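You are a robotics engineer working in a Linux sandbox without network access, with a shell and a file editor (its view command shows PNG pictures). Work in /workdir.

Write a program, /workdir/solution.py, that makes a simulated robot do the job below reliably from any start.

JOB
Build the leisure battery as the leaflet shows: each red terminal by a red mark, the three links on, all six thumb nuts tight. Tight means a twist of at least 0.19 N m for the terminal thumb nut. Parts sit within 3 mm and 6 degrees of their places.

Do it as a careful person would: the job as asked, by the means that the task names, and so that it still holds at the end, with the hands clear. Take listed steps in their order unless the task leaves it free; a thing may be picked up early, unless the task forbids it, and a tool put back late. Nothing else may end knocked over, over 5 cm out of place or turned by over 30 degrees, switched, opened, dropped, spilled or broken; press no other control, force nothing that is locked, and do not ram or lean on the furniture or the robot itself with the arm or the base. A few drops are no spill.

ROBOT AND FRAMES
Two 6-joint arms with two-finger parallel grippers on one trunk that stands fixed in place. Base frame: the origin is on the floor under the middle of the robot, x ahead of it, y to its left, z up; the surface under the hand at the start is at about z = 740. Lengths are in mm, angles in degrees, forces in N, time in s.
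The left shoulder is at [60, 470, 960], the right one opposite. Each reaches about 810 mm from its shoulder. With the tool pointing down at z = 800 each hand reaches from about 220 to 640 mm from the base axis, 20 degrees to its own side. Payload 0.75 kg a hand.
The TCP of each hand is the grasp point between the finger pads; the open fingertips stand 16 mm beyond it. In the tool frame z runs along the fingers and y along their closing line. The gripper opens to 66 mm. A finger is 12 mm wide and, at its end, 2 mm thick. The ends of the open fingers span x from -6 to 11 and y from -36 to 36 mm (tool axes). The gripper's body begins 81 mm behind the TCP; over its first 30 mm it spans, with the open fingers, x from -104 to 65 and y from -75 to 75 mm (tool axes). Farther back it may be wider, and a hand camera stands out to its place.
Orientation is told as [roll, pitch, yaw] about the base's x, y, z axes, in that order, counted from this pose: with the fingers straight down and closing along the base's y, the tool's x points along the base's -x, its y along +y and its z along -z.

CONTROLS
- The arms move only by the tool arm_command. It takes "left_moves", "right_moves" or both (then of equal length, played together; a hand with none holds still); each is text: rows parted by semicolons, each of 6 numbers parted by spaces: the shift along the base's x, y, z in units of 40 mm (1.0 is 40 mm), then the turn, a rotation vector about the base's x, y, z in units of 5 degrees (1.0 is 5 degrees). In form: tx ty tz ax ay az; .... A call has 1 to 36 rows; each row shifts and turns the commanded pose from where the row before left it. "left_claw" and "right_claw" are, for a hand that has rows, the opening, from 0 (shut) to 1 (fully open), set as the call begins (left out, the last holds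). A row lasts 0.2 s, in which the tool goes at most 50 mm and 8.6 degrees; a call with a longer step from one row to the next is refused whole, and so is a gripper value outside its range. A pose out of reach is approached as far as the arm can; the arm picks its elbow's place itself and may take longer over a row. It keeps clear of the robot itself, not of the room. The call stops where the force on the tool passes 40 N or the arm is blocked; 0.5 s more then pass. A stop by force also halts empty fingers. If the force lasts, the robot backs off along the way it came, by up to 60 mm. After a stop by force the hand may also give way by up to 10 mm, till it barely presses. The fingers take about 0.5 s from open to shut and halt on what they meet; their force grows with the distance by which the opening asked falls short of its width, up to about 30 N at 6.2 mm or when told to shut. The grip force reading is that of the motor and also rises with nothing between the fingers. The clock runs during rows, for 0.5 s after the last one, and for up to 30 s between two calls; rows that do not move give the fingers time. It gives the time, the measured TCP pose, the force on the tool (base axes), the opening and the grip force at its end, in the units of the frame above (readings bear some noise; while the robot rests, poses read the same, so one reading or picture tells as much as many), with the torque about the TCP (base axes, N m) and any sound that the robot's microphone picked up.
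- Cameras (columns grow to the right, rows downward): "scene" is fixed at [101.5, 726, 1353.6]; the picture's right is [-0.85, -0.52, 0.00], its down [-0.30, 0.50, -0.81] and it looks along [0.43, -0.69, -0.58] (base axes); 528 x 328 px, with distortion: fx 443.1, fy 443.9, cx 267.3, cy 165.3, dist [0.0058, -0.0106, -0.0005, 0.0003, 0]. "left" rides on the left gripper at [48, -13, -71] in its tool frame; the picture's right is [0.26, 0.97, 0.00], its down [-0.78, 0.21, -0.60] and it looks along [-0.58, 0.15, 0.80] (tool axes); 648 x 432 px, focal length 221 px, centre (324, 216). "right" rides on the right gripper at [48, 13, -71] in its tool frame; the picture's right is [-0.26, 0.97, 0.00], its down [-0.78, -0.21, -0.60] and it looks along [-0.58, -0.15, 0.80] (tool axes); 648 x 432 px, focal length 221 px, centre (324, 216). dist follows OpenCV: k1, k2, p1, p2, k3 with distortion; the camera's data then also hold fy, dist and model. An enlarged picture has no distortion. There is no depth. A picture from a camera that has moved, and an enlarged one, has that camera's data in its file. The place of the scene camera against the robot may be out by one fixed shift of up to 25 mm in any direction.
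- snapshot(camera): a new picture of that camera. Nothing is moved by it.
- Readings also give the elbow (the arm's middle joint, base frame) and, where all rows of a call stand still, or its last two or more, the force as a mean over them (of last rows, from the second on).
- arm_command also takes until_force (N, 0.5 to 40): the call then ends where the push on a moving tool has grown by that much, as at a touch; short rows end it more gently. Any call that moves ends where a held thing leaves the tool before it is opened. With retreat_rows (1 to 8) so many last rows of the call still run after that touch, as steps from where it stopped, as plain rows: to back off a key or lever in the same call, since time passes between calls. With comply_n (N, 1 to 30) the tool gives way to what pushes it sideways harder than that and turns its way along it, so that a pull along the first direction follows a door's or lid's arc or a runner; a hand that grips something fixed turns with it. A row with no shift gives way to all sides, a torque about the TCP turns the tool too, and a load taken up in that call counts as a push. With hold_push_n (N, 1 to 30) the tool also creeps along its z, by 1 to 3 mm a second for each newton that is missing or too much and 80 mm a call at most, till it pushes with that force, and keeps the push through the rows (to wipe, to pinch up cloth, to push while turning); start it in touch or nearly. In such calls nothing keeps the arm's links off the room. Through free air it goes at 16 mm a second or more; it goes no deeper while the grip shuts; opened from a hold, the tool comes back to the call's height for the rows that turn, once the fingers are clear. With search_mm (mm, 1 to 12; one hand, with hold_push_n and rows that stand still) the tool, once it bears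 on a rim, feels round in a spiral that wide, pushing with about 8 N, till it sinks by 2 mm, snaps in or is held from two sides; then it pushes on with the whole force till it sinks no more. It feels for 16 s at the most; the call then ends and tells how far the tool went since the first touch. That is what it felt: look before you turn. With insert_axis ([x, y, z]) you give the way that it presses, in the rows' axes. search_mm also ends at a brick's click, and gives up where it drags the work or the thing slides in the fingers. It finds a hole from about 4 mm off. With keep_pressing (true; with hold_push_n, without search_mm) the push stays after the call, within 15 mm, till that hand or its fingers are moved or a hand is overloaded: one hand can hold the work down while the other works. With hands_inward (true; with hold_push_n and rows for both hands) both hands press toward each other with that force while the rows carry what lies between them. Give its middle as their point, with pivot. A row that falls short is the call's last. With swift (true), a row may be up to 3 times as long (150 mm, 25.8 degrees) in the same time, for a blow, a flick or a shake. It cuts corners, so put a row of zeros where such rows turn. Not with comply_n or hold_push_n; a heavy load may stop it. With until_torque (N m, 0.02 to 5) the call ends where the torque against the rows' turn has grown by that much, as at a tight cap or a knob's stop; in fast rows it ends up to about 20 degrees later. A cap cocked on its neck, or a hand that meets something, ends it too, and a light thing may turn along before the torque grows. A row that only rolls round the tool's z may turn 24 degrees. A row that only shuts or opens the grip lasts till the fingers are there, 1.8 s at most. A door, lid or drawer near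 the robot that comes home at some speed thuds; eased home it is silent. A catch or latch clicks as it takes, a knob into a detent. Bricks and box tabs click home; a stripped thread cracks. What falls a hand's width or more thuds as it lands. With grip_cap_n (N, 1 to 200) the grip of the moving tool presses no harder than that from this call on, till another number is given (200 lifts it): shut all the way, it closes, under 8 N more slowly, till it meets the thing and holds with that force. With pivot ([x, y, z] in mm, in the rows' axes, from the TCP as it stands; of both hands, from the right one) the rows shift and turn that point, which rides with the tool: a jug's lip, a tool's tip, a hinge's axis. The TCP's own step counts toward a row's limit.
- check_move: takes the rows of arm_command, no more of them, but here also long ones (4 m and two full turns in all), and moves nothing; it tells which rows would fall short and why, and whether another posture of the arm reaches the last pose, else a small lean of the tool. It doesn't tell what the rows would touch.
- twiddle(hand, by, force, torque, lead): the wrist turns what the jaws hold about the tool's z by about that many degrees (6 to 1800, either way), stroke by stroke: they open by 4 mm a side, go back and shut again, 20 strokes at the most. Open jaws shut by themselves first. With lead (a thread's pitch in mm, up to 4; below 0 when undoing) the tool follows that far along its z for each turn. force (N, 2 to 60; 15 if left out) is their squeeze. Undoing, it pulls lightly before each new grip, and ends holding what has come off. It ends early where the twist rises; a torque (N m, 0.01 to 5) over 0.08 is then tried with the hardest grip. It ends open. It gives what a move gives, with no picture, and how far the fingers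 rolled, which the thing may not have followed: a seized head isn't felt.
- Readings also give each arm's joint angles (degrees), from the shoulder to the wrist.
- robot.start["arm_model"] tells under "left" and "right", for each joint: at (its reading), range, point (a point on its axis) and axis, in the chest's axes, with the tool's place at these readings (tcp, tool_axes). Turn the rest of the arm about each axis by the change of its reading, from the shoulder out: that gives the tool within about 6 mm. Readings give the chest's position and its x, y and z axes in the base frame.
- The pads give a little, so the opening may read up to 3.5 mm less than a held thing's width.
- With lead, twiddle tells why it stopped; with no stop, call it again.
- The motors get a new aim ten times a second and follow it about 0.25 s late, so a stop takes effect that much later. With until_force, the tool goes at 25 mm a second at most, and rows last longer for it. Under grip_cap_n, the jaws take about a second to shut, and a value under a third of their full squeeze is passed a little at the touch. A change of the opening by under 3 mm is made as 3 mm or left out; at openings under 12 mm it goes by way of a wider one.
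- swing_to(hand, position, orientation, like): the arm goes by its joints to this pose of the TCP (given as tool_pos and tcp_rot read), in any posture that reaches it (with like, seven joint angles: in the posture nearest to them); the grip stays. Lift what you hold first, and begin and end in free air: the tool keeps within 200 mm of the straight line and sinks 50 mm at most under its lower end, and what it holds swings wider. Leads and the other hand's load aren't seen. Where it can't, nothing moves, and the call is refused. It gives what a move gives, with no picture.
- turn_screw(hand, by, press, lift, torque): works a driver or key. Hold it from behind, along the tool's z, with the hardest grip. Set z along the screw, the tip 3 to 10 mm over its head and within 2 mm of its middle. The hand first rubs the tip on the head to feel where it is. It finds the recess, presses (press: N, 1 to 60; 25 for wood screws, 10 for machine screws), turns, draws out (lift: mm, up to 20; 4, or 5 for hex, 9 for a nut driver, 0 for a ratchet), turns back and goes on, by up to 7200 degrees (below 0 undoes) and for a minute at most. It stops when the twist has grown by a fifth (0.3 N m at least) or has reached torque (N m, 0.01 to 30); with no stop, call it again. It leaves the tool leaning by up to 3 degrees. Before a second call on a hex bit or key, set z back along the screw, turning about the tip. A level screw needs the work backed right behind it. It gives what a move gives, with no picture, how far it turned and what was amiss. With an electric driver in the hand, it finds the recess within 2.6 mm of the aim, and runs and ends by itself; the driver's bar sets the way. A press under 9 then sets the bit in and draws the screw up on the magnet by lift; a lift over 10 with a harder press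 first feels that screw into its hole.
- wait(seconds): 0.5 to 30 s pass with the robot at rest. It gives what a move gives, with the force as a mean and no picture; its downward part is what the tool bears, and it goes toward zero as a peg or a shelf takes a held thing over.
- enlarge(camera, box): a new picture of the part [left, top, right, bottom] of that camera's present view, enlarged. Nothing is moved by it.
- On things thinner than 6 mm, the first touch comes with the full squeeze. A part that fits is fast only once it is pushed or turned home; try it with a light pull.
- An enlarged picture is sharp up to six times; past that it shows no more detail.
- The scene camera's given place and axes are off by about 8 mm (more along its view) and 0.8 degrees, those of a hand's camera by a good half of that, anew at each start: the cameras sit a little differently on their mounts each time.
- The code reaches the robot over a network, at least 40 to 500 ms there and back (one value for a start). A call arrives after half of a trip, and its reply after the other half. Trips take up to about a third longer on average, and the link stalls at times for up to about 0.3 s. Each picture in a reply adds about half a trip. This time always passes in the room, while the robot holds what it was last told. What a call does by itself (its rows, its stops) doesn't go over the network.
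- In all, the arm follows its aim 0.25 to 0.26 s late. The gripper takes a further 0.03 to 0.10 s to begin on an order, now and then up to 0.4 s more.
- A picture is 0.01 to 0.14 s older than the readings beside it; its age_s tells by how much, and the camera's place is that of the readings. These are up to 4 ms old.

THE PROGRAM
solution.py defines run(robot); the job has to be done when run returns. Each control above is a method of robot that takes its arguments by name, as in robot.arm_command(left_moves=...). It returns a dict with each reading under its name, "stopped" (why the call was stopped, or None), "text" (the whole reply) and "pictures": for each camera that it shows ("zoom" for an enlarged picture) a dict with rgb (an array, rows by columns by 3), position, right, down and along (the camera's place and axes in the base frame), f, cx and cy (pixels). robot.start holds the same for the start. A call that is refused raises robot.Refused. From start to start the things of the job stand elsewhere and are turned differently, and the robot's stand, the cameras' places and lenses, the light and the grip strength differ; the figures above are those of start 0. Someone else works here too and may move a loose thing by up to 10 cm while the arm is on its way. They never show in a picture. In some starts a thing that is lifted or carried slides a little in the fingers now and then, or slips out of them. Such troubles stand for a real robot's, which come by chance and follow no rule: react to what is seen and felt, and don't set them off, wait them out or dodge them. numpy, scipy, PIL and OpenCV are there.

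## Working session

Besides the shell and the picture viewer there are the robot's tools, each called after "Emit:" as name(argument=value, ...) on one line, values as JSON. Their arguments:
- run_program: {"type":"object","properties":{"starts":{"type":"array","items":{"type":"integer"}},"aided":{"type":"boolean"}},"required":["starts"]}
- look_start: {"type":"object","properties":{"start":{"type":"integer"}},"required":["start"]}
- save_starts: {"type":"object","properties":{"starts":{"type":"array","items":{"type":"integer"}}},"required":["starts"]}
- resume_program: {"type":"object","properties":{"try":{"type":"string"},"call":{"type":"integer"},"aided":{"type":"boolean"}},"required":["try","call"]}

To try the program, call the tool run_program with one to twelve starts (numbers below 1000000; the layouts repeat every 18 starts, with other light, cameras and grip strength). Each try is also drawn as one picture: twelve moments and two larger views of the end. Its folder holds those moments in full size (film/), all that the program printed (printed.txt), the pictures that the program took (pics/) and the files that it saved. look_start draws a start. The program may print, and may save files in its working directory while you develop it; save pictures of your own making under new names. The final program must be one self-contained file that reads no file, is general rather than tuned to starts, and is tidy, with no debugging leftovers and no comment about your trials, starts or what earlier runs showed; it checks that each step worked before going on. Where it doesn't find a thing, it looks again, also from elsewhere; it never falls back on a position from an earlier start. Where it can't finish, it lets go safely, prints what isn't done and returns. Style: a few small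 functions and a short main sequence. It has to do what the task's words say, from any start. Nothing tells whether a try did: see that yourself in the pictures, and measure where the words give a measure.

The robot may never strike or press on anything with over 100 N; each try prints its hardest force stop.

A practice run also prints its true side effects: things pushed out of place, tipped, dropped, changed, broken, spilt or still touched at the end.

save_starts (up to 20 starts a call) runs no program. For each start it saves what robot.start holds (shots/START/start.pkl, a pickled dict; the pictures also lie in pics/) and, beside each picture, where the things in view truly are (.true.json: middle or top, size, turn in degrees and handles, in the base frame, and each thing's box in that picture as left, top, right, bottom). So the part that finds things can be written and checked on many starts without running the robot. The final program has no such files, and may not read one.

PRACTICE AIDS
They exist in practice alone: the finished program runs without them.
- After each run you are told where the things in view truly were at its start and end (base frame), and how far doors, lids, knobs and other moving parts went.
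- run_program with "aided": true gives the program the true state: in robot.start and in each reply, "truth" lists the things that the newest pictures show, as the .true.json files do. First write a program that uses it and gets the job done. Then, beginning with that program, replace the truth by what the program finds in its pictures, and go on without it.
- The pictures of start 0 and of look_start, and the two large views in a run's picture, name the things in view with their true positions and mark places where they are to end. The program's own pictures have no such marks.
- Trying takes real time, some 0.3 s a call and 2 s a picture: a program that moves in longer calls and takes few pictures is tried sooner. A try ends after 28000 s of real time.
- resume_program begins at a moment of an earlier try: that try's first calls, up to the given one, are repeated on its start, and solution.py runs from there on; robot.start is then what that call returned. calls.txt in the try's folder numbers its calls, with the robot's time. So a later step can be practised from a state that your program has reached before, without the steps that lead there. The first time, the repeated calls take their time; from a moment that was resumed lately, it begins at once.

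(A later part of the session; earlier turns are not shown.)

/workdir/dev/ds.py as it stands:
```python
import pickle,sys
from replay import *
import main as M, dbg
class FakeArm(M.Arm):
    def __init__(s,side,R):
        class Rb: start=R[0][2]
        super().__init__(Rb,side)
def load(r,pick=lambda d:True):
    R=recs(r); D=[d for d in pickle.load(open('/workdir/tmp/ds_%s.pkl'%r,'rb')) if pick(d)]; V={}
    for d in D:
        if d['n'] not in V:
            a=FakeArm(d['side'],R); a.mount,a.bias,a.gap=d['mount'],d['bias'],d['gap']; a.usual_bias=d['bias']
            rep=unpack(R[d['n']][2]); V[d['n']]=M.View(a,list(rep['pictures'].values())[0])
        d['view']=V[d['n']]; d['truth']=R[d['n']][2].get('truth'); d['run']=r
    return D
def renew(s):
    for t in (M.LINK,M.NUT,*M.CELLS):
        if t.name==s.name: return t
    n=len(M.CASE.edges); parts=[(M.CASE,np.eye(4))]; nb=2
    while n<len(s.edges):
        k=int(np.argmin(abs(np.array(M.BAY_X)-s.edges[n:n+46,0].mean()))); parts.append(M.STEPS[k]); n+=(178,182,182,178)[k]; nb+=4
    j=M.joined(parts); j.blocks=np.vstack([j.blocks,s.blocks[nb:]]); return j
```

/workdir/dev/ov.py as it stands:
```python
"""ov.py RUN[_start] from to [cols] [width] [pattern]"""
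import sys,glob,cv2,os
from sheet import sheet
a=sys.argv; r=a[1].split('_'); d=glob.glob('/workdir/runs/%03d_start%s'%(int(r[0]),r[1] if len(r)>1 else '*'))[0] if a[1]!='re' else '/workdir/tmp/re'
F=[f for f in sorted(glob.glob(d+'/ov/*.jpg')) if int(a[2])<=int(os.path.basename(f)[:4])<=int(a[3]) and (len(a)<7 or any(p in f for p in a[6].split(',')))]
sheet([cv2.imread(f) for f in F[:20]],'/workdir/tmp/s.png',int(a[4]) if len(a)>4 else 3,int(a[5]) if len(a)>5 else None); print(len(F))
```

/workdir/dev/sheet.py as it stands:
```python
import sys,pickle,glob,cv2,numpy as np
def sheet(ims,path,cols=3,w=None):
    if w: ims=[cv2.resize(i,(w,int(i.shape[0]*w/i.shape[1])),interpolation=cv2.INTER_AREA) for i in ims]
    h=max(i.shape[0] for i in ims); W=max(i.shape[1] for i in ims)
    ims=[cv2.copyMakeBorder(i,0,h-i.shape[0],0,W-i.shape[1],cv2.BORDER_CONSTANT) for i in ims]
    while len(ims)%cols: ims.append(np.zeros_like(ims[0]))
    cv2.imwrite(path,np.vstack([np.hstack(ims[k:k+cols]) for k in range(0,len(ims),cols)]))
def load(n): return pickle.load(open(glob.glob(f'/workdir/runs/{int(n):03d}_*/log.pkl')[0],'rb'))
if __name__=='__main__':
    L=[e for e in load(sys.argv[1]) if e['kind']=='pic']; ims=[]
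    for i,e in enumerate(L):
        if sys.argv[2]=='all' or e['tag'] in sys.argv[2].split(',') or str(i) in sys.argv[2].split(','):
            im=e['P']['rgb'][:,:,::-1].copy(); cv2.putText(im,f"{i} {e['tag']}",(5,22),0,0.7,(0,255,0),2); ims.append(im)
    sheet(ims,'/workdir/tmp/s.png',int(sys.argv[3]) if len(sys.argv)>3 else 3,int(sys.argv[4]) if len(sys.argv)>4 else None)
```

Emit:
run_program(starts=[100,101,102,103,104,105,106,107,108,109,110,111], aided=true)

```text
start 100: the program ran to its end; ended at 620 s after 345 calls; force stops 0; side effects: none; picture: runs/038_start100/film.png
truly, at the start (base frame, mm): cell case middle [482.0, 90.0, 764.0], turned -93.0 degrees; minus end cell middle [343.0, 429.0, 791.0], turned 163.0 degrees; link cell middle [280.0, 50.0, 789.0], turned 18.0 degrees; link cell middle [263.0, 201.0, 789.0], turned 6.0 degrees; plus end cell middle [378.0, 282.0, 791.0], turned 104.0 degrees; copper cell link middle [317.0, -89.0, 746.0], turned -172.0 degrees; copper cell link middle [385.0, -104.0, 746.0], turned -76.0 degrees; copper cell link middle [549.0, -131.0, 746.0], turned -74.0 degrees; terminal thumb nut middle [342.0, -264.0, 751.0], turned 121.0 degrees; terminal thumb nut middle [230.0, -164.0, 751.0], turned -91.0 degrees; terminal thumb nut middle [310.0, -319.0, 751.0], turned 6.0 degrees; terminal thumb nut middle [462.0, -109.0, 751.0], turned -79.0 degrees; terminal thumb nut middle [599.0, -312.0, 751.0], turned -92.0 degrees; terminal thumb nut middle [425.0, -175.0, 751.0], turned -99.0 degrees; large burner lid middle [330.0, -390.0, 747.0], turned -90.0 degrees; pan support middle [465.0, -440.0, 764.0], turned -95.0 degrees
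truly, at the end (base frame, mm): cell case middle [461.0, 222.0, 764.0], turned -94.0 degrees; minus end cell middle [275.0, 445.0, 760.0], turned -33.0 degrees; link cell middle [280.0, 50.0, 789.0], turned 18.0 degrees; link cell middle [263.0, 201.0, 789.0], turned 6.0 degrees; plus end cell middle [346.0, 277.0, 791.0], turned 165.0 degrees; copper cell link middle [317.0, -89.0, 746.0], turned -172.0 degrees; copper cell link middle [385.0, -104.0, 746.0], turned -76.0 degrees; copper cell link middle [549.0, -131.0, 746.0], turned -74.0 degrees; terminal thumb nut middle [342.0, -264.0, 751.0], turned 121.0 degrees; terminal thumb nut middle [230.0, -164.0, 751.0], turned -91.0 degrees; terminal thumb nut middle [310.0, -319.0, 751.0], turned 6.0 degrees; terminal thumb nut middle [462.0, -109.0, 751.0], turned -79.0 degrees; terminal thumb nut middle [599.0, -312.0, 751.0], turned -92.0 degrees; terminal thumb nut middle [425.0, -175.0, 751.0], turned -99.0 degrees; large burner lid middle [330.0, -390.0, 747.0], turned -90.0 degrees; small burner crown middle [316.0, -477.0, 750.0], turned -130.0 degrees
Looking again: the minus cell slipped out of the fingers
Looking again: the fingers missed the lying cell
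Looking again: the fingers missed the lying cell
Looking again: the lying cell is not where it was
Looking again: the lying cell is not where it was
Looking again: the lying cell is not where it was
Not done: minus cell, link cell, link cell, plus cell, link, link, link, nut, nut, nut, nut, nut, nut

start 101: the program ran to its end; ended at 1891 s after 961 calls; force stops 1, the hardest at 40 N; side effects: none; picture: runs/038_start101/film.png
truly, at the start (base frame, mm): cell case middle [387.0, -23.0, 764.0], turned -84.0 degrees; minus end cell middle [330.0, 251.0, 791.0], turned 14.0 degrees; link cell middle [198.0, -75.0, 789.0], turned 0.0 degrees; link cell middle [535.0, 261.0, 789.0], turned 111.0 degrees; plus end cell middle [528.0, 357.0, 791.0], turned 103.0 degrees; copper cell link middle [258.0, -89.0, 746.0], turned 55.0 degrees; copper cell link middle [363.0, -220.0, 746.0], turned -79.0 degrees; copper cell link middle [455.0, -188.0, 746.0], turned 41.0 degrees; terminal thumb nut middle [321.0, -422.0, 751.0], turned 171.0 degrees; terminal thumb nut middle [207.0, -298.0, 751.0], turned -9.0 degrees; terminal thumb nut middle [277.0, -274.0, 751.0], turned 136.0 degrees; terminal thumb nut middle [312.0, -222.0, 751.0], turned 150.0 degrees; terminal thumb nut middle [496.0, -343.0, 751.0], turned -142.0 degrees; terminal thumb nut middle [327.0, -322.0, 751.0], turned 10.0 degrees; pan support middle [415.0, -540.0, 764.0], turned -95.0 degrees; large burner lid middle [280.0, -490.0, 747.0], turned -90.0 degrees
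truly, at the end (base frame, mm): cell case middle [255.0, 53.0, 764.0], turned -85.0 degrees; minus end cell middle [247.0, 139.0, 798.0], turned -85.0 degrees; link cell middle [255.0, 49.0, 796.0], turned -85.0 degrees; link cell middle [251.0, 93.0, 796.0], turned 95.0 degrees; plus end cell middle [540.0, 362.0, 791.0], turned 104.0 degrees; copper cell link middle [255.0, -133.0, 746.0], turned 145.0 degrees; copper cell link middle [363.0, -220.0, 746.0], turned -79.0 degrees; copper cell link middle [455.0, -188.0, 746.0], turned 41.0 degrees; terminal thumb nut middle [321.0, -422.0, 751.0], turned 171.0 degrees; terminal thumb nut middle [207.0, -298.0, 751.0], turned -9.0 degrees; terminal thumb nut middle [277.0, -274.0, 751.0], turned 136.0 degrees; terminal thumb nut middle [312.0, -222.0, 751.0], turned 150.0 degrees; terminal thumb nut middle [496.0, -343.0, 751.0], turned -142.0 degrees; terminal thumb nut middle [327.0, -322.0, 751.0], turned 10.0 degrees; large burner lid middle [280.0, -490.0, 747.0], turned -90.0 degrees; pan support middle [415.0, -540.0, 764.0], turned -95.0 degrees
truly, parts that move: radio tuning knob turns from 0 (shut) to 270 (open) degrees: 0 at the start, 0 to 0 on the way, 0 at the end
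Looking again: the plus cell does not go into its bay
Looking again: the plus cell does not go into its bay
Looking again: the plus cell does not go into its bay
Looking again: the plus cell does not go into its bay
Looking again: the plus cell does not go into its bay
Looking again: the plus cell does not go into its bay
Not done: plus cell, link, link, link, nut, nut, nut, nut, nut, nut

start 102: the program ran to its end; ended at 2232 s after 1239 calls; force stops 2, the hardest at 40 N; side effects: none; picture: runs/038_start102/film.png
truly, at the start (base frame, mm): cell case middle [495.0, -35.0, 764.0], turned -88.0 degrees; minus end cell middle [565.0, 327.0, 791.0], turned -59.0 degrees; link cell middle [327.0, 289.0, 789.0], turned 90.0 degrees; link cell middle [537.0, 205.0, 789.0], turned 78.0 degrees; plus end cell middle [340.0, 106.0, 791.0], turned -143.0 degrees; copper cell link middle [341.0, -132.0, 746.0], turned 56.0 degrees; copper cell link middle [542.0, -219.0, 746.0], turned 84.0 degrees; copper cell link middle [606.0, -128.0, 746.0], turned 109.0 degrees; terminal thumb nut middle [272.0, -239.0, 751.0], turned -80.0 degrees; terminal thumb nut middle [390.0, -288.0, 751.0], turned -42.0 degrees; terminal thumb nut middle [471.0, -369.0, 751.0], turned 59.0 degrees; terminal thumb nut middle [420.0, -191.0, 751.0], turned -106.0 degrees; terminal thumb nut middle [652.0, -254.0, 751.0], turned 134.0 degrees; terminal thumb nut middle [439.0, -271.0, 751.0], turned 111.0 degrees; large burner lid middle [380.0, -490.0, 747.0], turned -90.0 degrees; pan support middle [515.0, -540.0, 764.0], turned -95.0 degrees
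truly, at the end (base frame, mm): cell case middle [336.0, 134.0, 764.0], turned -95.0 degrees; minus end cell middle [344.0, 220.0, 798.0], turned -95.0 degrees; link cell middle [335.0, 130.0, 796.0], turned -95.0 degrees; link cell middle [339.0, 175.0, 796.0], turned 85.0 degrees; plus end cell middle [331.0, 84.0, 798.0], turned 85.0 degrees; copper cell link middle [370.0, 194.0, 837.0], turned -95.0 degrees; copper cell link middle [361.0, 105.0, 837.0], turned 86.0 degrees; copper cell link middle [309.0, 154.0, 837.0], turned 86.0 degrees; terminal thumb nut middle [372.0, 218.0, 845.0], turned 80.0 degrees; terminal thumb nut middle [311.0, 177.0, 845.0], turned 113.0 degrees; terminal thumb nut middle [363.0, 127.0, 845.0], turned -137.0 degrees; terminal thumb nut middle [367.0, 172.0, 845.0], turned 54.0 degrees; terminal thumb nut middle [359.0, 82.0, 845.0], turned -67.0 degrees; terminal thumb nut middle [308.0, 132.0, 845.0], turned -92.0 degrees; large burner lid middle [380.0, -490.0, 747.0], turned -90.0 degrees; small burner crown middle [366.0, -577.0, 750.0], turned -130.0 degrees
Looking again: the nut is not as it should be
Looking again: the nut is not as it should be
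Looking again: the nut is not as it should be
The battery is built.

start 103: the program ran to its end; ended at 1772 s after 1046 calls; force stops 2, the hardest at 40 N; side effects: none; picture: runs/038_start103/film.png
truly, at the start (base frame, mm): cell case middle [517.0, 28.0, 764.0], turned -103.0 degrees; minus end cell middle [270.0, 338.0, 791.0], turned 3.0 degrees; link cell middle [316.0, 105.0, 789.0], turned -67.0 degrees; link cell middle [431.0, 233.0, 789.0], turned -35.0 degrees; plus end cell middle [602.0, 331.0, 791.0], turned 59.0 degrees; copper cell link middle [279.0, -83.0, 746.0], turned -8.0 degrees; copper cell link middle [419.0, -165.0, 746.0], turned -89.0 degrees; copper cell link middle [571.0, -201.0, 746.0], turned -31.0 degrees; terminal thumb nut middle [399.0, -334.0, 751.0], turned -109.0 degrees; terminal thumb nut middle [287.0, -186.0, 751.0], turned 46.0 degrees; terminal thumb nut middle [452.0, -314.0, 751.0], turned -101.0 degrees; terminal thumb nut middle [421.0, -230.0, 751.0], turned -115.0 degrees; terminal thumb nut middle [380.0, -282.0, 751.0], turned 28.0 degrees; terminal thumb nut middle [499.0, -285.0, 751.0], turned 25.0 degrees; large burner lid middle [380.0, -440.0, 747.0], turned -90.0 degrees; pan support middle [515.0, -490.0, 764.0], turned -95.0 degrees
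truly, at the end (base frame, mm): cell case middle [445.0, 205.0, 764.0], turned -103.0 degrees; minus end cell middle [464.0, 290.0, 798.0], turned -103.0 degrees; link cell middle [454.0, 245.0, 796.0], turned 77.0 degrees; link cell middle [444.0, 200.0, 796.0], turned -103.0 degrees; plus end cell middle [434.0, 155.0, 798.0], turned 77.0 degrees; copper cell link middle [421.0, 229.0, 837.0], turned -103.0 degrees; copper cell link middle [466.0, 173.0, 837.0], turned -103.0 degrees; terminal thumb nut middle [313.0, -58.0, 751.0], turned -75.0 degrees; terminal thumb nut middle [491.0, 283.0, 845.0], turned 117.0 degrees; terminal thumb nut middle [452.0, -314.0, 751.0], turned -101.0 degrees; terminal thumb nut middle [481.0, 239.0, 845.0], turned 64.0 degrees; terminal thumb nut middle [426.0, 252.0, 851.0], turned -155.0 degrees; terminal thumb nut middle [499.0, -285.0, 751.0], turned 25.0 degrees; large burner lid middle [380.0, -440.0, 747.0], turned -90.0 degrees; small burner crown middle [366.0, -527.0, 750.0], turned -130.0 degrees; pan support middle [515.0, -490.0, 764.0], turned -95.0 degrees
Looking again: the nut slipped out of the fingers
Looking again: the nut is not as it should be
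Looking again: the nut is not as it should be
Looking again: the nut is not as it should be
Looking again: the nut slipped out of the fingers
Looking again: the nut is not as it should be
Not done: nut, nut, nut, nut

start 104: the program ran to its end; ended at 1375 s after 880 calls; force stops 0; side effects: none; picture: runs/038_start104/film.png
truly, at the start (base frame, mm): cell case middle [380.0, 122.0, 764.0], turned 4.0 degrees; minus end cell middle [355.0, 566.0, 791.0], turned -87.0 degrees; link cell middle [363.0, 472.0, 789.0], turned -61.0 degrees; link cell middle [337.0, 304.0, 789.0], turned 175.0 degrees; plus end cell middle [493.0, 265.0, 791.0], turned -152.0 degrees; copper cell link middle [312.0, 3.0, 746.0], turned -104.0 degrees; copper cell link middle [410.0, 0.0, 746.0], turned -89.0 degrees; copper cell link middle [509.0, -8.0, 746.0], turned -145.0 degrees; terminal thumb nut middle [357.0, -139.0, 751.0], turned 21.0 degrees; terminal thumb nut middle [298.0, -84.0, 751.0], turned 30.0 degrees; terminal thumb nut middle [340.0, -200.0, 751.0], turned 2.0 degrees; terminal thumb nut middle [396.0, -66.0, 751.0], turned -128.0 degrees; terminal thumb nut middle [487.0, -83.0, 751.0], turned 155.0 degrees; terminal thumb nut middle [549.0, -115.0, 751.0], turned 18.0 degrees; large burner lid middle [330.0, -290.0, 747.0], turned -90.0 degrees; battery leaflet middle [709.0, 178.0, 873.0], turned -91.0 degrees
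truly, at the end (base frame, mm): cell case middle [380.0, 126.0, 764.0], turned 6.0 degrees; minus end cell middle [294.0, 117.0, 798.0], turned 6.0 degrees; link cell middle [339.0, 121.0, 796.0], turned -174.0 degrees; link cell middle [384.0, 127.0, 796.0], turned 5.0 degrees; plus end cell middle [430.0, 132.0, 798.0], turned -174.0 degrees; copper cell link middle [365.0, 97.0, 837.0], turned 5.0 degrees; copper cell link middle [314.0, 147.0, 837.0], turned 4.0 degrees; copper cell link middle [405.0, 158.0, 837.0], turned 4.0 degrees; terminal thumb nut middle [342.0, 94.0, 845.0], turned -180.0 degrees; terminal thumb nut middle [291.0, 145.0, 845.0], turned -172.0 degrees; terminal thumb nut middle [382.0, 155.0, 845.0], turned -53.0 degrees; terminal thumb nut middle [336.0, 149.0, 845.0], turned 32.0 degrees; terminal thumb nut middle [387.0, 99.0, 845.0], turned -36.0 degrees; terminal thumb nut middle [427.0, 160.0, 845.0], turned -135.0 degrees; small burner crown middle [316.0, -377.0, 750.0], turned -130.0 degrees; large burner lid middle [330.0, -290.0, 747.0], turned -90.0 degrees
The battery is built.

start 105: the program ran to its end; ended at 1483 s after 789 calls; force stops 0; side effects: none; picture: runs/038_start105/film.png
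truly, at the start (base frame, mm): cell case middle [426.0, 100.0, 764.0], turned 92.0 degrees; minus end cell middle [488.0, 404.0, 791.0], turned -111.0 degrees; link cell middle [627.0, 428.0, 789.0], turned 119.0 degrees; link cell middle [361.0, 296.0, 789.0], turned 19.0 degrees; plus end cell middle [593.0, 141.0, 791.0], turned 42.0 degrees; copper cell link middle [436.0, -87.0, 746.0], turned 141.0 degrees; copper cell link middle [507.0, -150.0, 746.0], turned -96.0 degrees; copper cell link middle [548.0, -55.0, 746.0], turned -26.0 degrees; terminal thumb nut middle [411.0, -172.0, 751.0], turned -7.0 degrees; terminal thumb nut middle [411.0, -241.0, 751.0], turned 98.0 degrees; terminal thumb nut middle [386.0, -290.0, 751.0], turned 6.0 degrees; terminal thumb nut middle [504.0, -220.0, 751.0], turned 61.0 degrees; terminal thumb nut middle [590.0, -287.0, 751.0], turned -146.0 degrees; terminal thumb nut middle [649.0, -179.0, 751.0], turned -146.0 degrees; large burner lid middle [430.0, -390.0, 747.0], turned -90.0 degrees; pan support middle [565.0, -440.0, 764.0], turned -95.0 degrees
truly, at the end (base frame, mm): cell case middle [366.0, 234.0, 764.0], turned 90.0 degrees; minus end cell middle [366.0, 147.0, 798.0], turned 90.0 degrees; link cell middle [367.0, 240.0, 796.0], turned 89.0 degrees; link cell middle [367.0, 194.0, 796.0], turned -90.0 degrees; plus end cell middle [495.0, 162.0, 760.0], turned -132.0 degrees; copper cell link middle [436.0, -87.0, 746.0], turned 141.0 degrees; copper cell link middle [507.0, -150.0, 746.0], turned -96.0 degrees; copper cell link middle [548.0, -55.0, 746.0], turned -26.0 degrees; terminal thumb nut middle [411.0, -172.0, 751.0], turned -7.0 degrees; terminal thumb nut middle [411.0, -241.0, 751.0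], turned 98.0 degrees; terminal thumb nut middle [386.0, -290.0, 751.0], turned 6.0 degrees; terminal thumb nut middle [504.0, -220.0, 751.0], turned 61.0 degrees; terminal thumb nut middle [590.0, -287.0, 751.0], turned -146.0 degrees; terminal thumb nut middle [649.0, -179.0, 751.0], turned -146.0 degrees; small burner crown middle [416.0, -477.0, 750.0], turned -130.0 degrees; large burner lid middle [430.0, -390.0, 747.0], turned -90.0 degrees
Looking again: the minus cell slipped out of the fingers
Looking again: the plus cell does not go into its bay
Looking again: the plus cell does not go into its bay
Looking again: the plus cell does not go into its bay
Looking again: the plus cell does not go into its bay
Looking again: the plus cell slipped out of the fingers
Not done: plus cell, link, link, link, nut, nut, nut, nut, nut, nut

start 106: the program ran to its end; ended at 1730 s after 1067 calls; force stops 0; side effects: none; picture: runs/038_start106/film.png
truly, at the start (base frame, mm): cell case middle [410.0, -32.0, 764.0], turned -90.0 degrees; minus end cell middle [258.0, 13.0, 791.0], turned 4.0 degrees; link cell middle [488.0, 200.0, 789.0], turned -170.0 degrees; link cell middle [254.0, 287.0, 789.0], turned -120.0 degrees; plus end cell middle [381.0, 255.0, 791.0], turned 72.0 degrees; copper cell link middle [299.0, -130.0, 746.0], turned -101.0 degrees; copper cell link middle [407.0, -201.0, 746.0], turned 84.0 degrees; copper cell link middle [465.0, -222.0, 746.0], turned 78.0 degrees; terminal thumb nut middle [442.0, -382.0, 751.0], turned -105.0 degrees; terminal thumb nut middle [356.0, -285.0, 751.0], turned 19.0 degrees; terminal thumb nut middle [331.0, -226.0, 751.0], turned 160.0 degrees; terminal thumb nut middle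 [415.0, -279.0, 751.0], turned -52.0 degrees; terminal thumb nut middle [609.0, -315.0, 751.0], turned 149.0 degrees; terminal thumb nut middle [490.0, -304.0, 751.0], turned -136.0 degrees; pan support middle [465.0, -540.0, 764.0], turned -95.0 degrees; large burner lid middle [330.0, -490.0, 747.0], turned -90.0 degrees
truly, at the end (base frame, mm): cell case middle [246.0, 61.0, 764.0], turned -87.0 degrees; minus end cell middle [242.0, 147.0, 798.0], turned -87.0 degrees; link cell middle [247.0, 56.0, 796.0], turned -88.0 degrees; link cell middle [244.0, 102.0, 796.0], turned 93.0 degrees; plus end cell middle [248.0, 10.0, 798.0], turned 93.0 degrees; copper cell link middle [218.0, 78.0, 837.0], turned 93.0 degrees; copper cell link middle [275.0, 34.0, 837.0], turned 93.0 degrees; terminal thumb nut middle [275.0, 57.0, 845.0], turned -10.0 degrees; terminal thumb nut middle [272.0, 103.0, 845.0], turned 111.0 degrees; terminal thumb nut middle [270.0, 148.0, 845.0], turned -104.0 degrees; terminal thumb nut middle [216.0, 100.0, 845.0], turned 38.0 degrees; terminal thumb nut middle [276.0, 11.0, 845.0], turned 144.0 degrees; terminal thumb nut middle [219.0, 55.0, 845.0], turned -51.0 degrees; large burner lid middle [330.0, -490.0, 747.0], turned -90.0 degrees; small burner crown middle [316.0, -577.0, 750.0], turned -130.0 degrees; pan support middle [465.0, -540.0, 764.0], turned -95.0 degrees
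Looking again: the link cell does not go into its bay
The battery is built.

start 107: the program ran to its end; ended at 1269 s after 806 calls; force stops 2, the hardest at 40 N; side effects: none; picture: runs/038_start107/film.png
truly, at the start (base frame, mm): cell case middle [345.0, 160.0, 764.0], turned -176.0 degrees; minus end cell middle [390.0, 469.0, 791.0], turned -139.0 degrees; link cell middle [488.0, 302.0, 789.0], turned -37.0 degrees; link cell middle [325.0, 293.0, 789.0], turned 150.0 degrees; plus end cell middle [522.0, 464.0, 791.0], turned 0.0 degrees; copper cell link middle [232.0, 20.0, 746.0], turned 78.0 degrees; copper cell link middle [316.0, 51.0, 746.0], turned 167.0 degrees; copper cell link middle [450.0, 38.0, 746.0], turned -75.0 degrees; terminal thumb nut middle [223.0, -65.0, 751.0], turned -41.0 degrees; terminal thumb nut middle [348.0, -122.0, 751.0], turned -161.0 degrees; terminal thumb nut middle [422.0, -191.0, 751.0], turned -57.0 degrees; terminal thumb nut middle [328.0, -54.0, 751.0], turned -96.0 degrees; terminal thumb nut middle [511.0, -124.0, 751.0], turned -163.0 degrees; terminal thumb nut middle [413.0, -38.0, 751.0], turned -167.0 degrees; battery leaflet middle [652.0, 108.0, 873.0], turned -90.0 degrees; large burner lid middle [330.0, -340.0, 747.0], turned -90.0 degrees
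truly, at the end (base frame, mm): cell case middle [344.0, 162.0, 764.0], turned -176.0 degrees; minus end cell middle [430.0, 168.0, 798.0], turned -176.0 degrees; link cell middle [339.0, 161.0, 796.0], turned -177.0 degrees; link cell middle [385.0, 165.0, 796.0], turned 3.0 degrees; plus end cell middle [293.0, 159.0, 798.0], turned 4.0 degrees; copper cell link middle [361.0, 190.0, 837.0], turned -176.0 degrees; copper cell link middle [318.0, 131.0, 837.0], turned -177.0 degrees; copper cell link middle [409.0, 139.0, 837.0], turned 4.0 degrees; terminal thumb nut middle [432.0, 140.0, 845.0], turned -139.0 degrees; terminal thumb nut middle [337.0, 189.0, 845.0], turned 8.0 degrees; terminal thumb nut middle [295.0, 131.0, 845.0], turned 101.0 degrees; terminal thumb nut middle [386.0, 137.0, 845.0], turned 78.0 degrees; terminal thumb nut middle [340.0, 133.0, 845.0], turned -4.0 degrees; terminal thumb nut middle [383.0, 193.0, 845.0], turned 3.0 degrees; small burner crown middle [316.0, -427.0, 750.0], turned -130.0 degrees; large burner lid middle [330.0, -340.0, 747.0], turned -90.0 degrees
The battery is built.

start 108: the program ran to its end; ended at 672 s after 435 calls; force stops 1, the hardest at 40 N; side effects: none; picture: runs/038_start108/film.png
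truly, at the start (base frame, mm): cell case middle [424.0, 105.0, 764.0], turned 2.0 degrees; minus end cell middle [633.0, 313.0, 791.0], turned -92.0 degrees; link cell middle [510.0, 229.0, 789.0], turned -100.0 degrees; link cell middle [361.0, 268.0, 789.0], turned 104.0 degrees; plus end cell middle [425.0, 356.0, 791.0], turned 103.0 degrees; copper cell link middle [296.0, -15.0, 746.0], turned 151.0 degrees; copper cell link middle [490.0, -12.0, 746.0], turned 165.0 degrees; copper cell link middle [441.0, -88.0, 746.0], turned -35.0 degrees; terminal thumb nut middle [332.0, -243.0, 751.0], turned 55.0 degrees; terminal thumb nut middle [311.0, -185.0, 751.0], turned -89.0 degrees; terminal thumb nut middle [408.0, -305.0, 751.0], turned -25.0 degrees; terminal thumb nut middle [522.0, -170.0, 751.0], turned -161.0 degrees; terminal thumb nut middle [586.0, -253.0, 751.0], turned 169.0 degrees; terminal thumb nut middle [411.0, -253.0, 751.0], turned 124.0 degrees; large burner lid middle [380.0, -440.0, 747.0], turned -90.0 degrees
truly, at the end (base frame, mm): cell case middle [377.0, 129.0, 764.0], turned -1.0 degrees; minus end cell middle [548.0, 343.0, 791.0], turned -91.0 degrees; link cell middle [510.0, 229.0, 789.0], turned -100.0 degrees; link cell middle [361.0, 268.0, 789.0], turned 104.0 degrees; plus end cell middle [425.0, 356.0, 791.0], turned 103.0 degrees; copper cell link middle [296.0, -15.0, 746.0], turned 151.0 degrees; copper cell link middle [490.0, -12.0, 746.0], turned 165.0 degrees; copper cell link middle [441.0, -88.0, 746.0], turned -35.0 degrees; terminal thumb nut middle [332.0, -243.0, 751.0], turned 55.0 degrees; terminal thumb nut middle [311.0, -185.0, 751.0], turned -89.0 degrees; terminal thumb nut middle [408.0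, -305.0, 751.0], turned -25.0 degrees; terminal thumb nut middle [522.0, -170.0, 751.0], turned -161.0 degrees; terminal thumb nut middle [411.0, -253.0, 751.0], turned 124.0 degrees; large burner lid middle [380.0, -440.0, 747.0], turned -90.0 degrees; small burner crown middle [366.0, -527.0, 750.0], turned -130.0 degrees; pan support middle [515.0, -490.0, 764.0], turned -95.0 degrees
Looking again: the case is not where it was
Looking again: the case is not where it was
Looking again: the case is not where it was
Looking again: the case is not where it was
Looking again: the case is not where it was
Looking again: the case is not where it was
Not done: minus cell, link cell, link cell, plus cell, link, link, link, nut, nut, nut, nut, nut, nut

start 109: the program ran to its end; ended at 2090 s after 1312 calls; force stops 8, the hardest at 47 N; side effects: none; picture: runs/038_start109/film.png
truly, at the start (base frame, mm): cell case middle [483.0, 200.0, 764.0], turned 71.0 degrees; minus end cell middle [338.0, 416.0, 791.0], turned -29.0 degrees; link cell middle [338.0, 251.0, 789.0], turned -25.0 degrees; link cell middle [431.0, 7.0, 789.0], turned -148.0 degrees; plus end cell middle [546.0, 444.0, 791.0], turned -83.0 degrees; copper cell link middle [337.0, 41.0, 746.0], turned -146.0 degrees; copper cell link middle [392.0, -104.0, 746.0], turned -72.0 degrees; copper cell link middle [549.0, -47.0, 746.0], turned 139.0 degrees; terminal thumb nut middle [406.0, -292.0, 751.0], turned -116.0 degrees; terminal thumb nut middle [319.0, -234.0, 751.0], turned -77.0 degrees; terminal thumb nut middle [590.0, -132.0, 751.0], turned -158.0 degrees; terminal thumb nut middle [414.0, -180.0, 751.0], turned -72.0 degrees; terminal thumb nut middle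 [488.0, -275.0, 751.0], turned 150.0 degrees; terminal thumb nut middle [616.0, -179.0, 751.0], turned -77.0 degrees; large burner lid middle [380.0, -390.0, 747.0], turned -90.0 degrees; small burner crown middle [366.0, -477.0, 750.0], turned -130.0 degrees
truly, at the end (base frame, mm): cell case middle [453.0, 219.0, 764.0], turned 71.0 degrees; minus end cell middle [425.0, 137.0, 798.0], turned 72.0 degrees; link cell middle [454.0, 224.0, 796.0], turned 71.0 degrees; link cell middle [439.0, 180.0, 796.0], turned -108.0 degrees; plus end cell middle [470.0, 267.0, 798.0], turned -109.0 degrees; copper cell link middle [407.0, 167.0, 837.0], turned 71.0 degrees; copper cell link middle [473.0, 193.0, 837.0], turned -112.0 degrees; copper cell link middle [436.0, 254.0, 837.0], turned 71.0 degrees; terminal thumb nut middle [466.0, 171.0, 845.0], turned 76.0 degrees; terminal thumb nut middle [413.0, 189.0, 845.0], turned 98.0 degrees; terminal thumb nut middle [435.0, 160.0, 838.0], turned 128.0 degrees; terminal thumb nut middle [398.0, 145.0, 845.0], turned 101.0 degrees; terminal thumb nut middle [428.0, 233.0, 845.0], turned -26.0 degrees; terminal thumb nut middle [481.0, 214.0, 845.0], turned 108.0 degrees; small burner crown middle [366.0, -477.0, 750.0], turned -130.0 degrees; large burner lid middle [380.0, -390.0, 747.0], turned -90.0 degrees
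Looking again: the nut slipped out of the fingers
Looking again: no loose nut is to be seen
Looking again: no loose nut is to be seen
Looking again: no loose nut is to be seen
Looking again: no loose nut is to be seen
Looking again: no loose nut is to be seen
Not done: nut

start 110: the program ran to its end; ended at 1694 s after 1133 calls; force stops 0; side effects: none; picture: runs/038_start110/film.png
truly, at the start (base frame, mm): cell case middle [426.0, -2.0, 764.0], turned -90.0 degrees; minus end cell middle [509.0, 176.0, 791.0], turned -32.0 degrees; link cell middle [273.0, 38.0, 789.0], turned 143.0 degrees; link cell middle [288.0, 178.0, 789.0], turned 163.0 degrees; plus end cell middle [483.0, 302.0, 791.0], turned 156.0 degrees; copper cell link middle [306.0, -222.0, 746.0], turned -138.0 degrees; copper cell link middle [444.0, -203.0, 746.0], turned 150.0 degrees; copper cell link middle [519.0, -192.0, 746.0], turned 56.0 degrees; terminal thumb nut middle [271.0, -391.0, 751.0], turned 85.0 degrees; terminal thumb nut middle [373.0, -287.0, 751.0], turned -157.0 degrees; terminal thumb nut middle [437.0, -424.0, 751.0], turned -141.0 degrees; terminal thumb nut middle [440.0, -325.0, 751.0], turned -158.0 degrees; terminal thumb nut middle [494.0, -338.0, 751.0], turned 117.0 degrees; terminal thumb nut middle [610.0, -171.0, 751.0], turned -25.0 degrees; battery leaflet middle [678.0, 93.0, 873.0], turned -88.0 degrees; large burner lid middle [330.0, -490.0, 747.0], turned -90.0 degrees
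truly, at the end (base frame, mm): cell case middle [446.0, 215.0, 764.0], turned -94.0 degrees; minus end cell middle [453.0, 301.0, 798.0], turned -94.0 degrees; link cell middle [449.0, 256.0, 796.0], turned 86.0 degrees; link cell middle [446.0, 210.0, 796.0], turned -94.0 degrees; plus end cell middle [442.0, 164.0, 798.0], turned 86.0 degrees; copper cell link middle [479.0, 275.0, 837.0], turned 87.0 degrees; copper cell link middle [420.0, 234.0, 837.0], turned 88.0 degrees; copper cell link middle [471.0, 185.0, 837.0], turned -92.0 degrees; terminal thumb nut middle [418.0, 212.0, 845.0], turned -105.0 degrees; terminal thumb nut middle [481.0, 298.0, 845.0], turned -97.0 degrees; terminal thumb nut middle [470.0, 162.0, 845.0], turned 30.0 degrees; terminal thumb nut middle [421.0, 258.0, 845.0], turned 15.0 degrees; terminal thumb nut middle [473.0, 208.0, 845.0], turned -76.0 degrees; terminal thumb nut middle [477.0, 253.0, 845.0], turned 156.0 degrees; large burner lid middle [330.0, -490.0, 747.0], turned -90.0 degrees; small burner crown middle [316.0, -577.0, 750.0], turned -130.0 degrees
Looking again: the fingers missed the nut
Looking again: the nut slipped out of the fingers
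The battery is built.

start 111: the program ran to its end; ended at 1572 s after 915 calls; force stops 0; side effects: none; picture: runs/038_start111/film.png
truly, at the start (base frame, mm): cell case middle [446.0, 179.0, 764.0], turned -104.0 degrees; minus end cell middle [266.0, 216.0, 791.0], turned 9.0 degrees; link cell middle [394.0, 456.0, 789.0], turned -115.0 degrees; link cell middle [240.0, 325.0, 789.0], turned -180.0 degrees; plus end cell middle [479.0, 351.0, 791.0], turned -85.0 degrees; copper cell link middle [317.0, 8.0, 746.0], turned -6.0 degrees; copper cell link middle [388.0, -45.0, 746.0], turned -92.0 degrees; copper cell link middle [495.0, 8.0, 746.0], turned 162.0 degrees; terminal thumb nut middle [272.0, -111.0, 751.0], turned 47.0 degrees; terminal thumb nut middle [293.0, -40.0, 751.0], turned 46.0 degrees; terminal thumb nut middle [386.0, -194.0, 751.0], turned 77.0 degrees; terminal thumb nut middle [431.0, -91.0, 751.0], turned 22.0 degrees; terminal thumb nut middle [506.0, -111.0, 751.0], turned -11.0 degrees; terminal thumb nut middle [563.0, 4.0, 751.0], turned -59.0 degrees; large burner lid middle [330.0, -290.0, 747.0], turned -90.0 degrees; pan support middle [465.0, -340.0, 764.0], turned -95.0 degrees
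truly, at the end (base frame, mm): cell case middle [441.0, 180.0, 764.0], turned -107.0 degrees; minus end cell middle [466.0, 262.0, 798.0], turned -107.0 degrees; link cell middle [439.0, 175.0, 796.0], turned -107.0 degrees; link cell middle [452.0, 219.0, 796.0], turned 74.0 degrees; plus end cell middle [426.0, 132.0, 798.0], turned 73.0 degrees; copper cell link middle [486.0, 232.0, 837.0], turned -106.0 degrees; copper cell link middle [420.0, 205.0, 837.0], turned -106.0 degrees; copper cell link middle [459.0, 145.0, 837.0], turned 76.0 degrees; terminal thumb nut middle [479.0, 212.0, 845.0], turned -136.0 degrees; terminal thumb nut middle [493.0, 254.0, 845.0], turned 109.0 degrees; terminal thumb nut middle [452.0, 124.0, 845.0], turned -120.0 degrees; terminal thumb nut middle [425.0, 227.0, 845.0], turned -168.0 degrees; terminal thumb nut middle [466.0, 167.0, 845.0], turned 165.0 degrees; terminal thumb nut middle [412.0, 183.0, 845.0], turned 114.0 degrees; small burner crown middle [316.0, -377.0, 750.0], turned -130.0 degrees; large burner lid middle [330.0, -290.0, 747.0], turned -90.0 degrees
The battery is built.
```

```bash
cd /workdir; for s in 101 105 106; do echo == $s; grep -h "RESULT cell" runs/038_start$s/dbg.txt | tr '\n' ';'; done; echo; grep -h "RESULT cell" runs/038_*/dbg.txt | awk '{print $4}' | sort | uniq -c; awk '/DONE 10/{f=1} f' runs/038_start101/dbg.txt | grep -v " reach " | head -48 | cut -c1-170
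```

```text
== 101
146 RESULT cell 0;190 RESULT cell 1;275 RESULT cell 5;== 105
160 RESULT cell 0;221 RESULT cell 3;290 RESULT cell 3;== 106
108 RESULT cell 0;280 RESULT cell 2;313 RESULT cell 0;357 RESULT cell 1;
     23 0
      8 1
      1 2
      4 3
      1 4
      1 5
278 DONE 10 505.00
278 fetch plus cell 4.48 [530.1 353.6]
281 locate plus cell 0.98 122 [-0.8 -2.1  2.4] [-0.1  0.5]
283 locate plus cell 0.99 107 [0.1 0.4 0.1] [-0.1 -0.1]
285 grasp plus cell 15.60 32.80 [ 0.4  0.2 -0.4]
289 compare 0.94 70 0.82 388 err [-21.4  -2.5  59.5] [ 0.4 -0.7 -0. ] case [ 1.4  2.6 -2.1] hold [  1.7   0.3 101.3]
292 compare 0.90 70 0.83 389 err [-1.9  1.3 54.8] [ 4.  -8.6  0.1] case [ 0.2 -0.4  1. ] hold [  1.6   0.3 101.3]
294 high [-4.3 -4.   1.8] [  4.8 -11.8  -6.6]
295 low [-0.2 -4.9  1.3] [-3.8  9.2 -5.7]
296 slide [ 0.2  1.6 -2.9] [-3.9  9.4 -6.3]
297 slide [ 2.8  0.4 -3.4] [-3.2  5.   0.7]
298 slide [ 9.8  5.9 -0.6] [ 0.4 -3.3  6.7]
301 compare 0.90 72 0.82 370 err [-1.4  2.3 52.7] [ 0.6 -1.5  2.5] case [-0.2  0.7 -1.3] hold [  2.7   1.9 101.1]
304 compare 0.92 71 0.82 368 err [ 0.1  3.2 52. ] [ 4.4 -9.   0.5] case [ 0.3 -0.9  1. ] hold [  2.6   1.5 101.1]
306 high [-3.3 -7.1  0.5] [  3.9 -11.3  -6.5]
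307 low [-2.6 -3.1 -0.6] [ 0.9 -2.3 -4.6]
308 slide [ 1.5  2.8 -1.1] [-3.   8.5 -6.2]
309 slide [ 3.9  2.4 -2.2] [-3.5  6.7 -2.9]
310 slide [ 7.4  8.6 -0.7] [ 2.2 -2.3  7.7]
313 compare 0.96 70 0.83 365 err [-2.1 -0.6 49.6] [-0.1 -0.1  3.1] case [-0.2  0.8 -0.9] hold [  2.1   0.8 101. ]
315 compare 0.93 69 0.84 334 err [ 1.   5.  55.9] [ 4.6 -9.3  0.1] case [ 0.  -0.7  1.1] hold [  2.5   1.6 100.9]
316 high [-2.7 -4.9  2.6] [ 3.8 -9.1 -6.2]
317 low [-2.4 -4.6 -3.4] [  4.1 -10.3  -6.6]
318 slide [ 2.   2.8 -1.6] [-4.1  8.5 -5.7]
319 slide [ 4.8  2.8 -2.9] [-2.7  3.4 -1.8]
320 slide [ 7.1  6.8 -0.8] [ 1.4 -3.5  8.6]
323 compare 0.96 73 0.84 351 err [-3.9  0.  53.2] [0.3 0.1 3.6] case [-0.2  0.5 -1.2] hold [  2.6   0.7 100.8]
326 compare 0.90 73 0.86 305 err [-2.5  3.9 53. ] [ 4.5 -9.1  0.2] case [ 0.2 -0.5  1.2] hold [  2.5   0.4 100.8]
328 high [-2.6 -4.4  8.1] [ 0.2 -0.2 -8.8]
329 low [-1.  -3.6 -2.6] [-0.7 -0.6 -3.5]
330 slide [ 0.5  1.4 -3.2] [-4.3  9.  -5.3]
331 slide [ 4.8  0.7 -3.4] [-4.6  9.  -2.5]
332 slide [ 7.4  6.1 -1.1] [ 0.6 -1.6  7.9]
335 compare 0.94 70 0.85 313 err [-0.9  1.9 50.5] [ 0.4 -1.1  4. ] case [-0.1  0.3 -1.3] hold [  4.3   0.6 100.7]
337 compare 0.91 70 0.82 244 err [-0.4  5.3 52.9] [ 4.7 -8.9  0.1] case [-0.2 -0.1  1.8] hold [  4.2   0.2 100.7]
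339 high [-2.1 -6.6  5.7] [ 1.1 -2.2 -9.3]
340 low [-1.7 -3.1 -1.2] [ 0.2 -0.1 -3.2]
341 slide [ 1.8  2.1 -2.4] [-3.8  8.3 -5.9]
342 slide [ 2.1  2.5 -2.7] [-5.2 10.6 -3.4]
343 slide [ 8.7  6.8 -1. ] [ 2.1 -2.2  8.5]
346 compare 0.93 70 0.85 272 err [-1.2 -0.8 50.1] [ 0.5 -0.9  0.9] case [ 0.2  0.4 -1.4] hold [  5.    0.4 100.6]
349 compare 0.93 70 0.82 243 err [-1.5  2.9 53.2] [ 4.3 -9.   0.1] case [-0.  -0.5  1.1] hold [  4.9   0.1 100.6]
351 high [-3.5 -4.6  4.3] [ 4.3 -9.9 -6.6]
352 low [-3.6 -3.9  0.6] [-1.2  2.2 -4.5]
353 slide [ 2.5  2.5 -2.4] [-4.6  9.9 -4.4]
354 slide [ 2.6  2.7 -2.5] [-2.8  4.6  0.3]
355 slide [10.3  6.2 -1. ] [ 2.1 -2.2  8.8]
357 TROUBLE 10 the plus cell does not go into its bay
```

```bash
cd /workdir; python3 dev/ov.py 38_101 288 316 3 640 compare
```

```text
6
```

View /workdir/tmp/s.png

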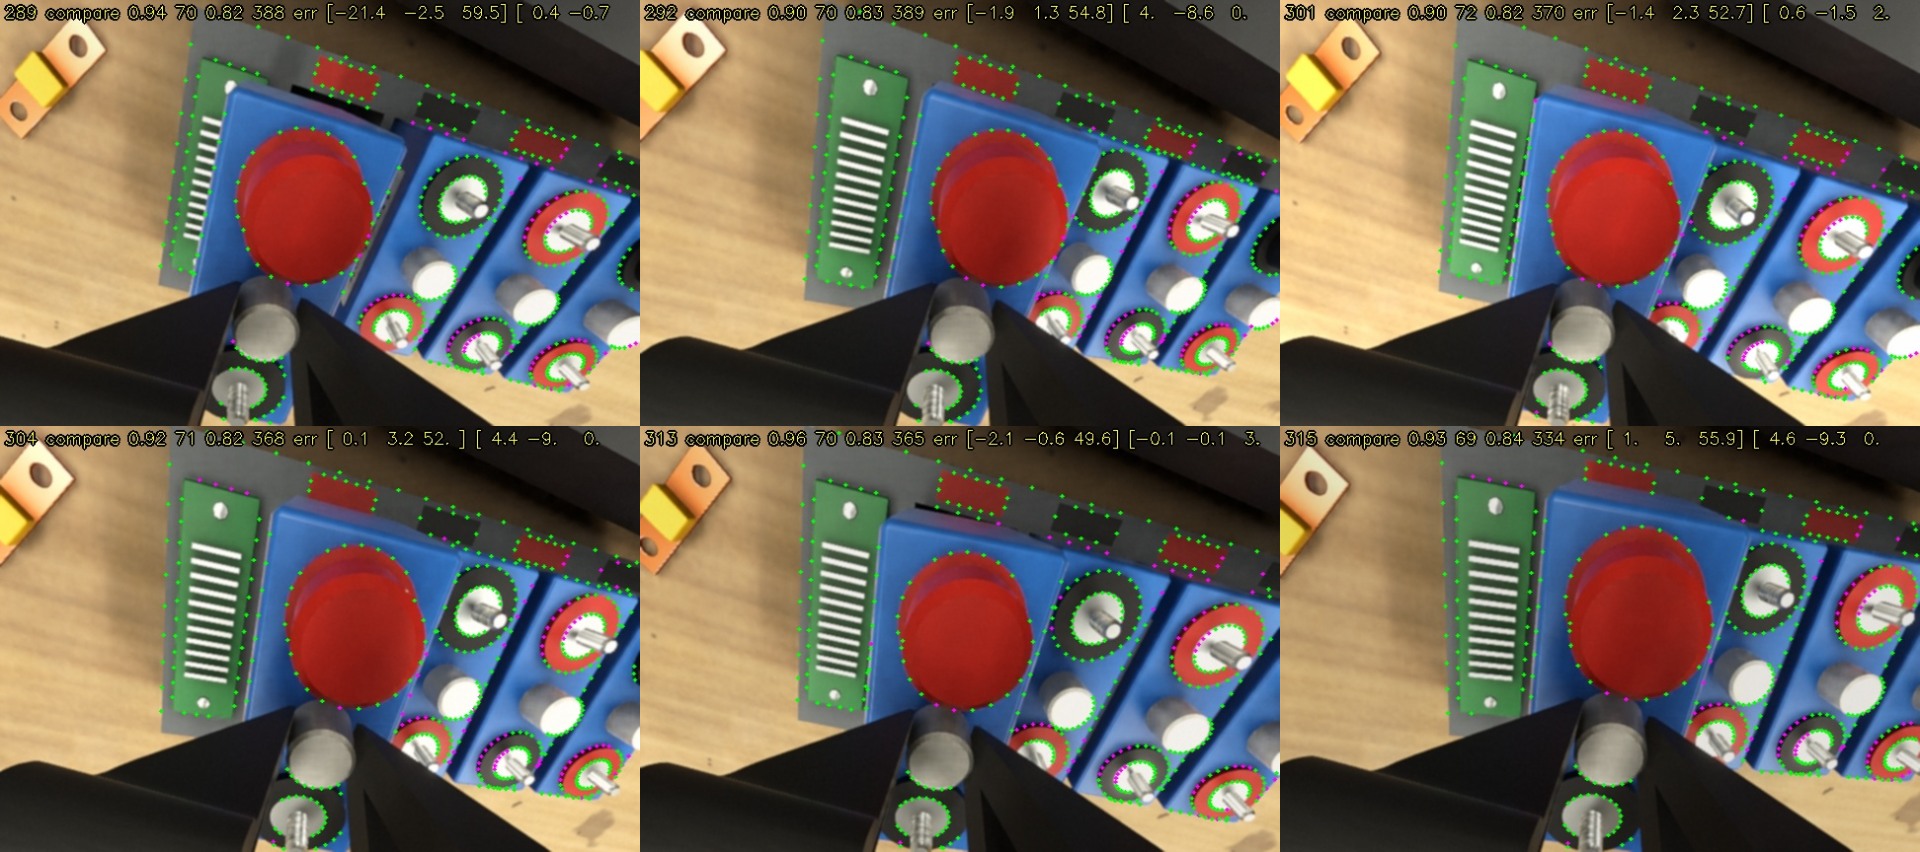

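```bash
cd /workdir/dev; cat dip.py; cat tr.py; cat tap.py
```

```text
"""dip.py RUN from to : the held cell's true low corner in the bay's frame"""
import sys; sys.path[:0]=['/workdir/dev']
from ds import *
from main import *
np.set_printoptions(precision=1,suppress=True,linewidth=200)
R=recs(sys.argv[1]); a=FakeArm('left',R)
for n in range(int(sys.argv[2]),int(sys.argv[3])+1):
    name,k,r=R[n]
    if name!='arm_command': print(n,name); continue
    T=r['truth']; c=[t for t in T if t['name']=='cell case']
    if c: case=upright(*c[0]['centre'][:2],c[0]['yaw'])
    a.read(r); p=a.pose; cell=min([t for t in T if t['name'].endswith(' cell')],key=lambda t:np.linalg.norm(np.array(t['centre'])-p[:3,3]))
    rows=np.array([[float(v) for v in x.split()] for x in k['left_moves'].split(';')]).sum(0)
    Q=case[:3,:3].T
    print(n,'cmd',Q@rows[:3]*40,Q@rows[3:]*5,'tcp',apply(inv(case),p[:3,3]),'tilt',np.degrees(-Q@p[:3,2])[:2],'cell',apply(inv(case),cell['centre']),cell['tilt'],cell['yaw']-c[0]['yaw'] if c else '','F',Q@r['left_contact_force'],'case',c[0]['centre'] if c else '')
"""tr.py RUN from to name : true place of the named things over the calls"""
import sys; sys.path[:0]=['/workdir/dev']
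from replay import *
R=recs(sys.argv[1]); last=None
for n in range(int(sys.argv[2]),int(sys.argv[3])+1):
    T=[(t['centre'],t['yaw'],t['tilt']) for t in R[n][2].get('truth',[]) if sys.argv[4] in t['name']]
    if T!=last: print(n,R[n][0],R[n][2].get('t'),T); last=T
"""records every call, for offline replay"""
import pickle, numpy as np, cv2, time, glob, copy
def pack(r):
    r=dict(r)
    if r.get('pictures'):
        r['pictures']={k:{**P,'rgb':cv2.imencode('.png',np.asarray(P['rgb']),[cv2.IMWRITE_PNG_COMPRESSION,1])[1]} for k,P in r['pictures'].items()}
    return r
def unpack(r):
    r=dict(r)
    if r.get('pictures'):
        r['pictures']={k:{**P,'rgb':cv2.imdecode(P['rgb'],cv2.IMREAD_COLOR)} for k,P in r['pictures'].items()}
    return r
class Tap:
    def __init__(s,robot):
        s.robot=robot; s.start=robot.start; s.Refused=robot.Refused; s.f=open('tap.pkl','wb'); s.n=0; s.put('start',{},robot.start); s.last=robot.start
    def put(s,name,k,r): pickle.dump((name,k,pack(r)),s.f); s.f.flush()
    def note(s,**k): s.put('note',k,{})
    def __getattr__(s,name):
        def f(**k):
            r=getattr(s.robot,name)(**k); s.n+=1; s.put(name,k,r); s.last=r; return r
        return f
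def rundir(n): return glob.glob(f'/workdir/runs/{int(n):03d}_*')[0]
def records(n):
    out=[]
    with open(rundir(n)+'/tap.pkl','rb') as f:
        while True:
            try: out.append(pickle.load(f))
            except (EOFError,pickle.UnpicklingError): return out
```

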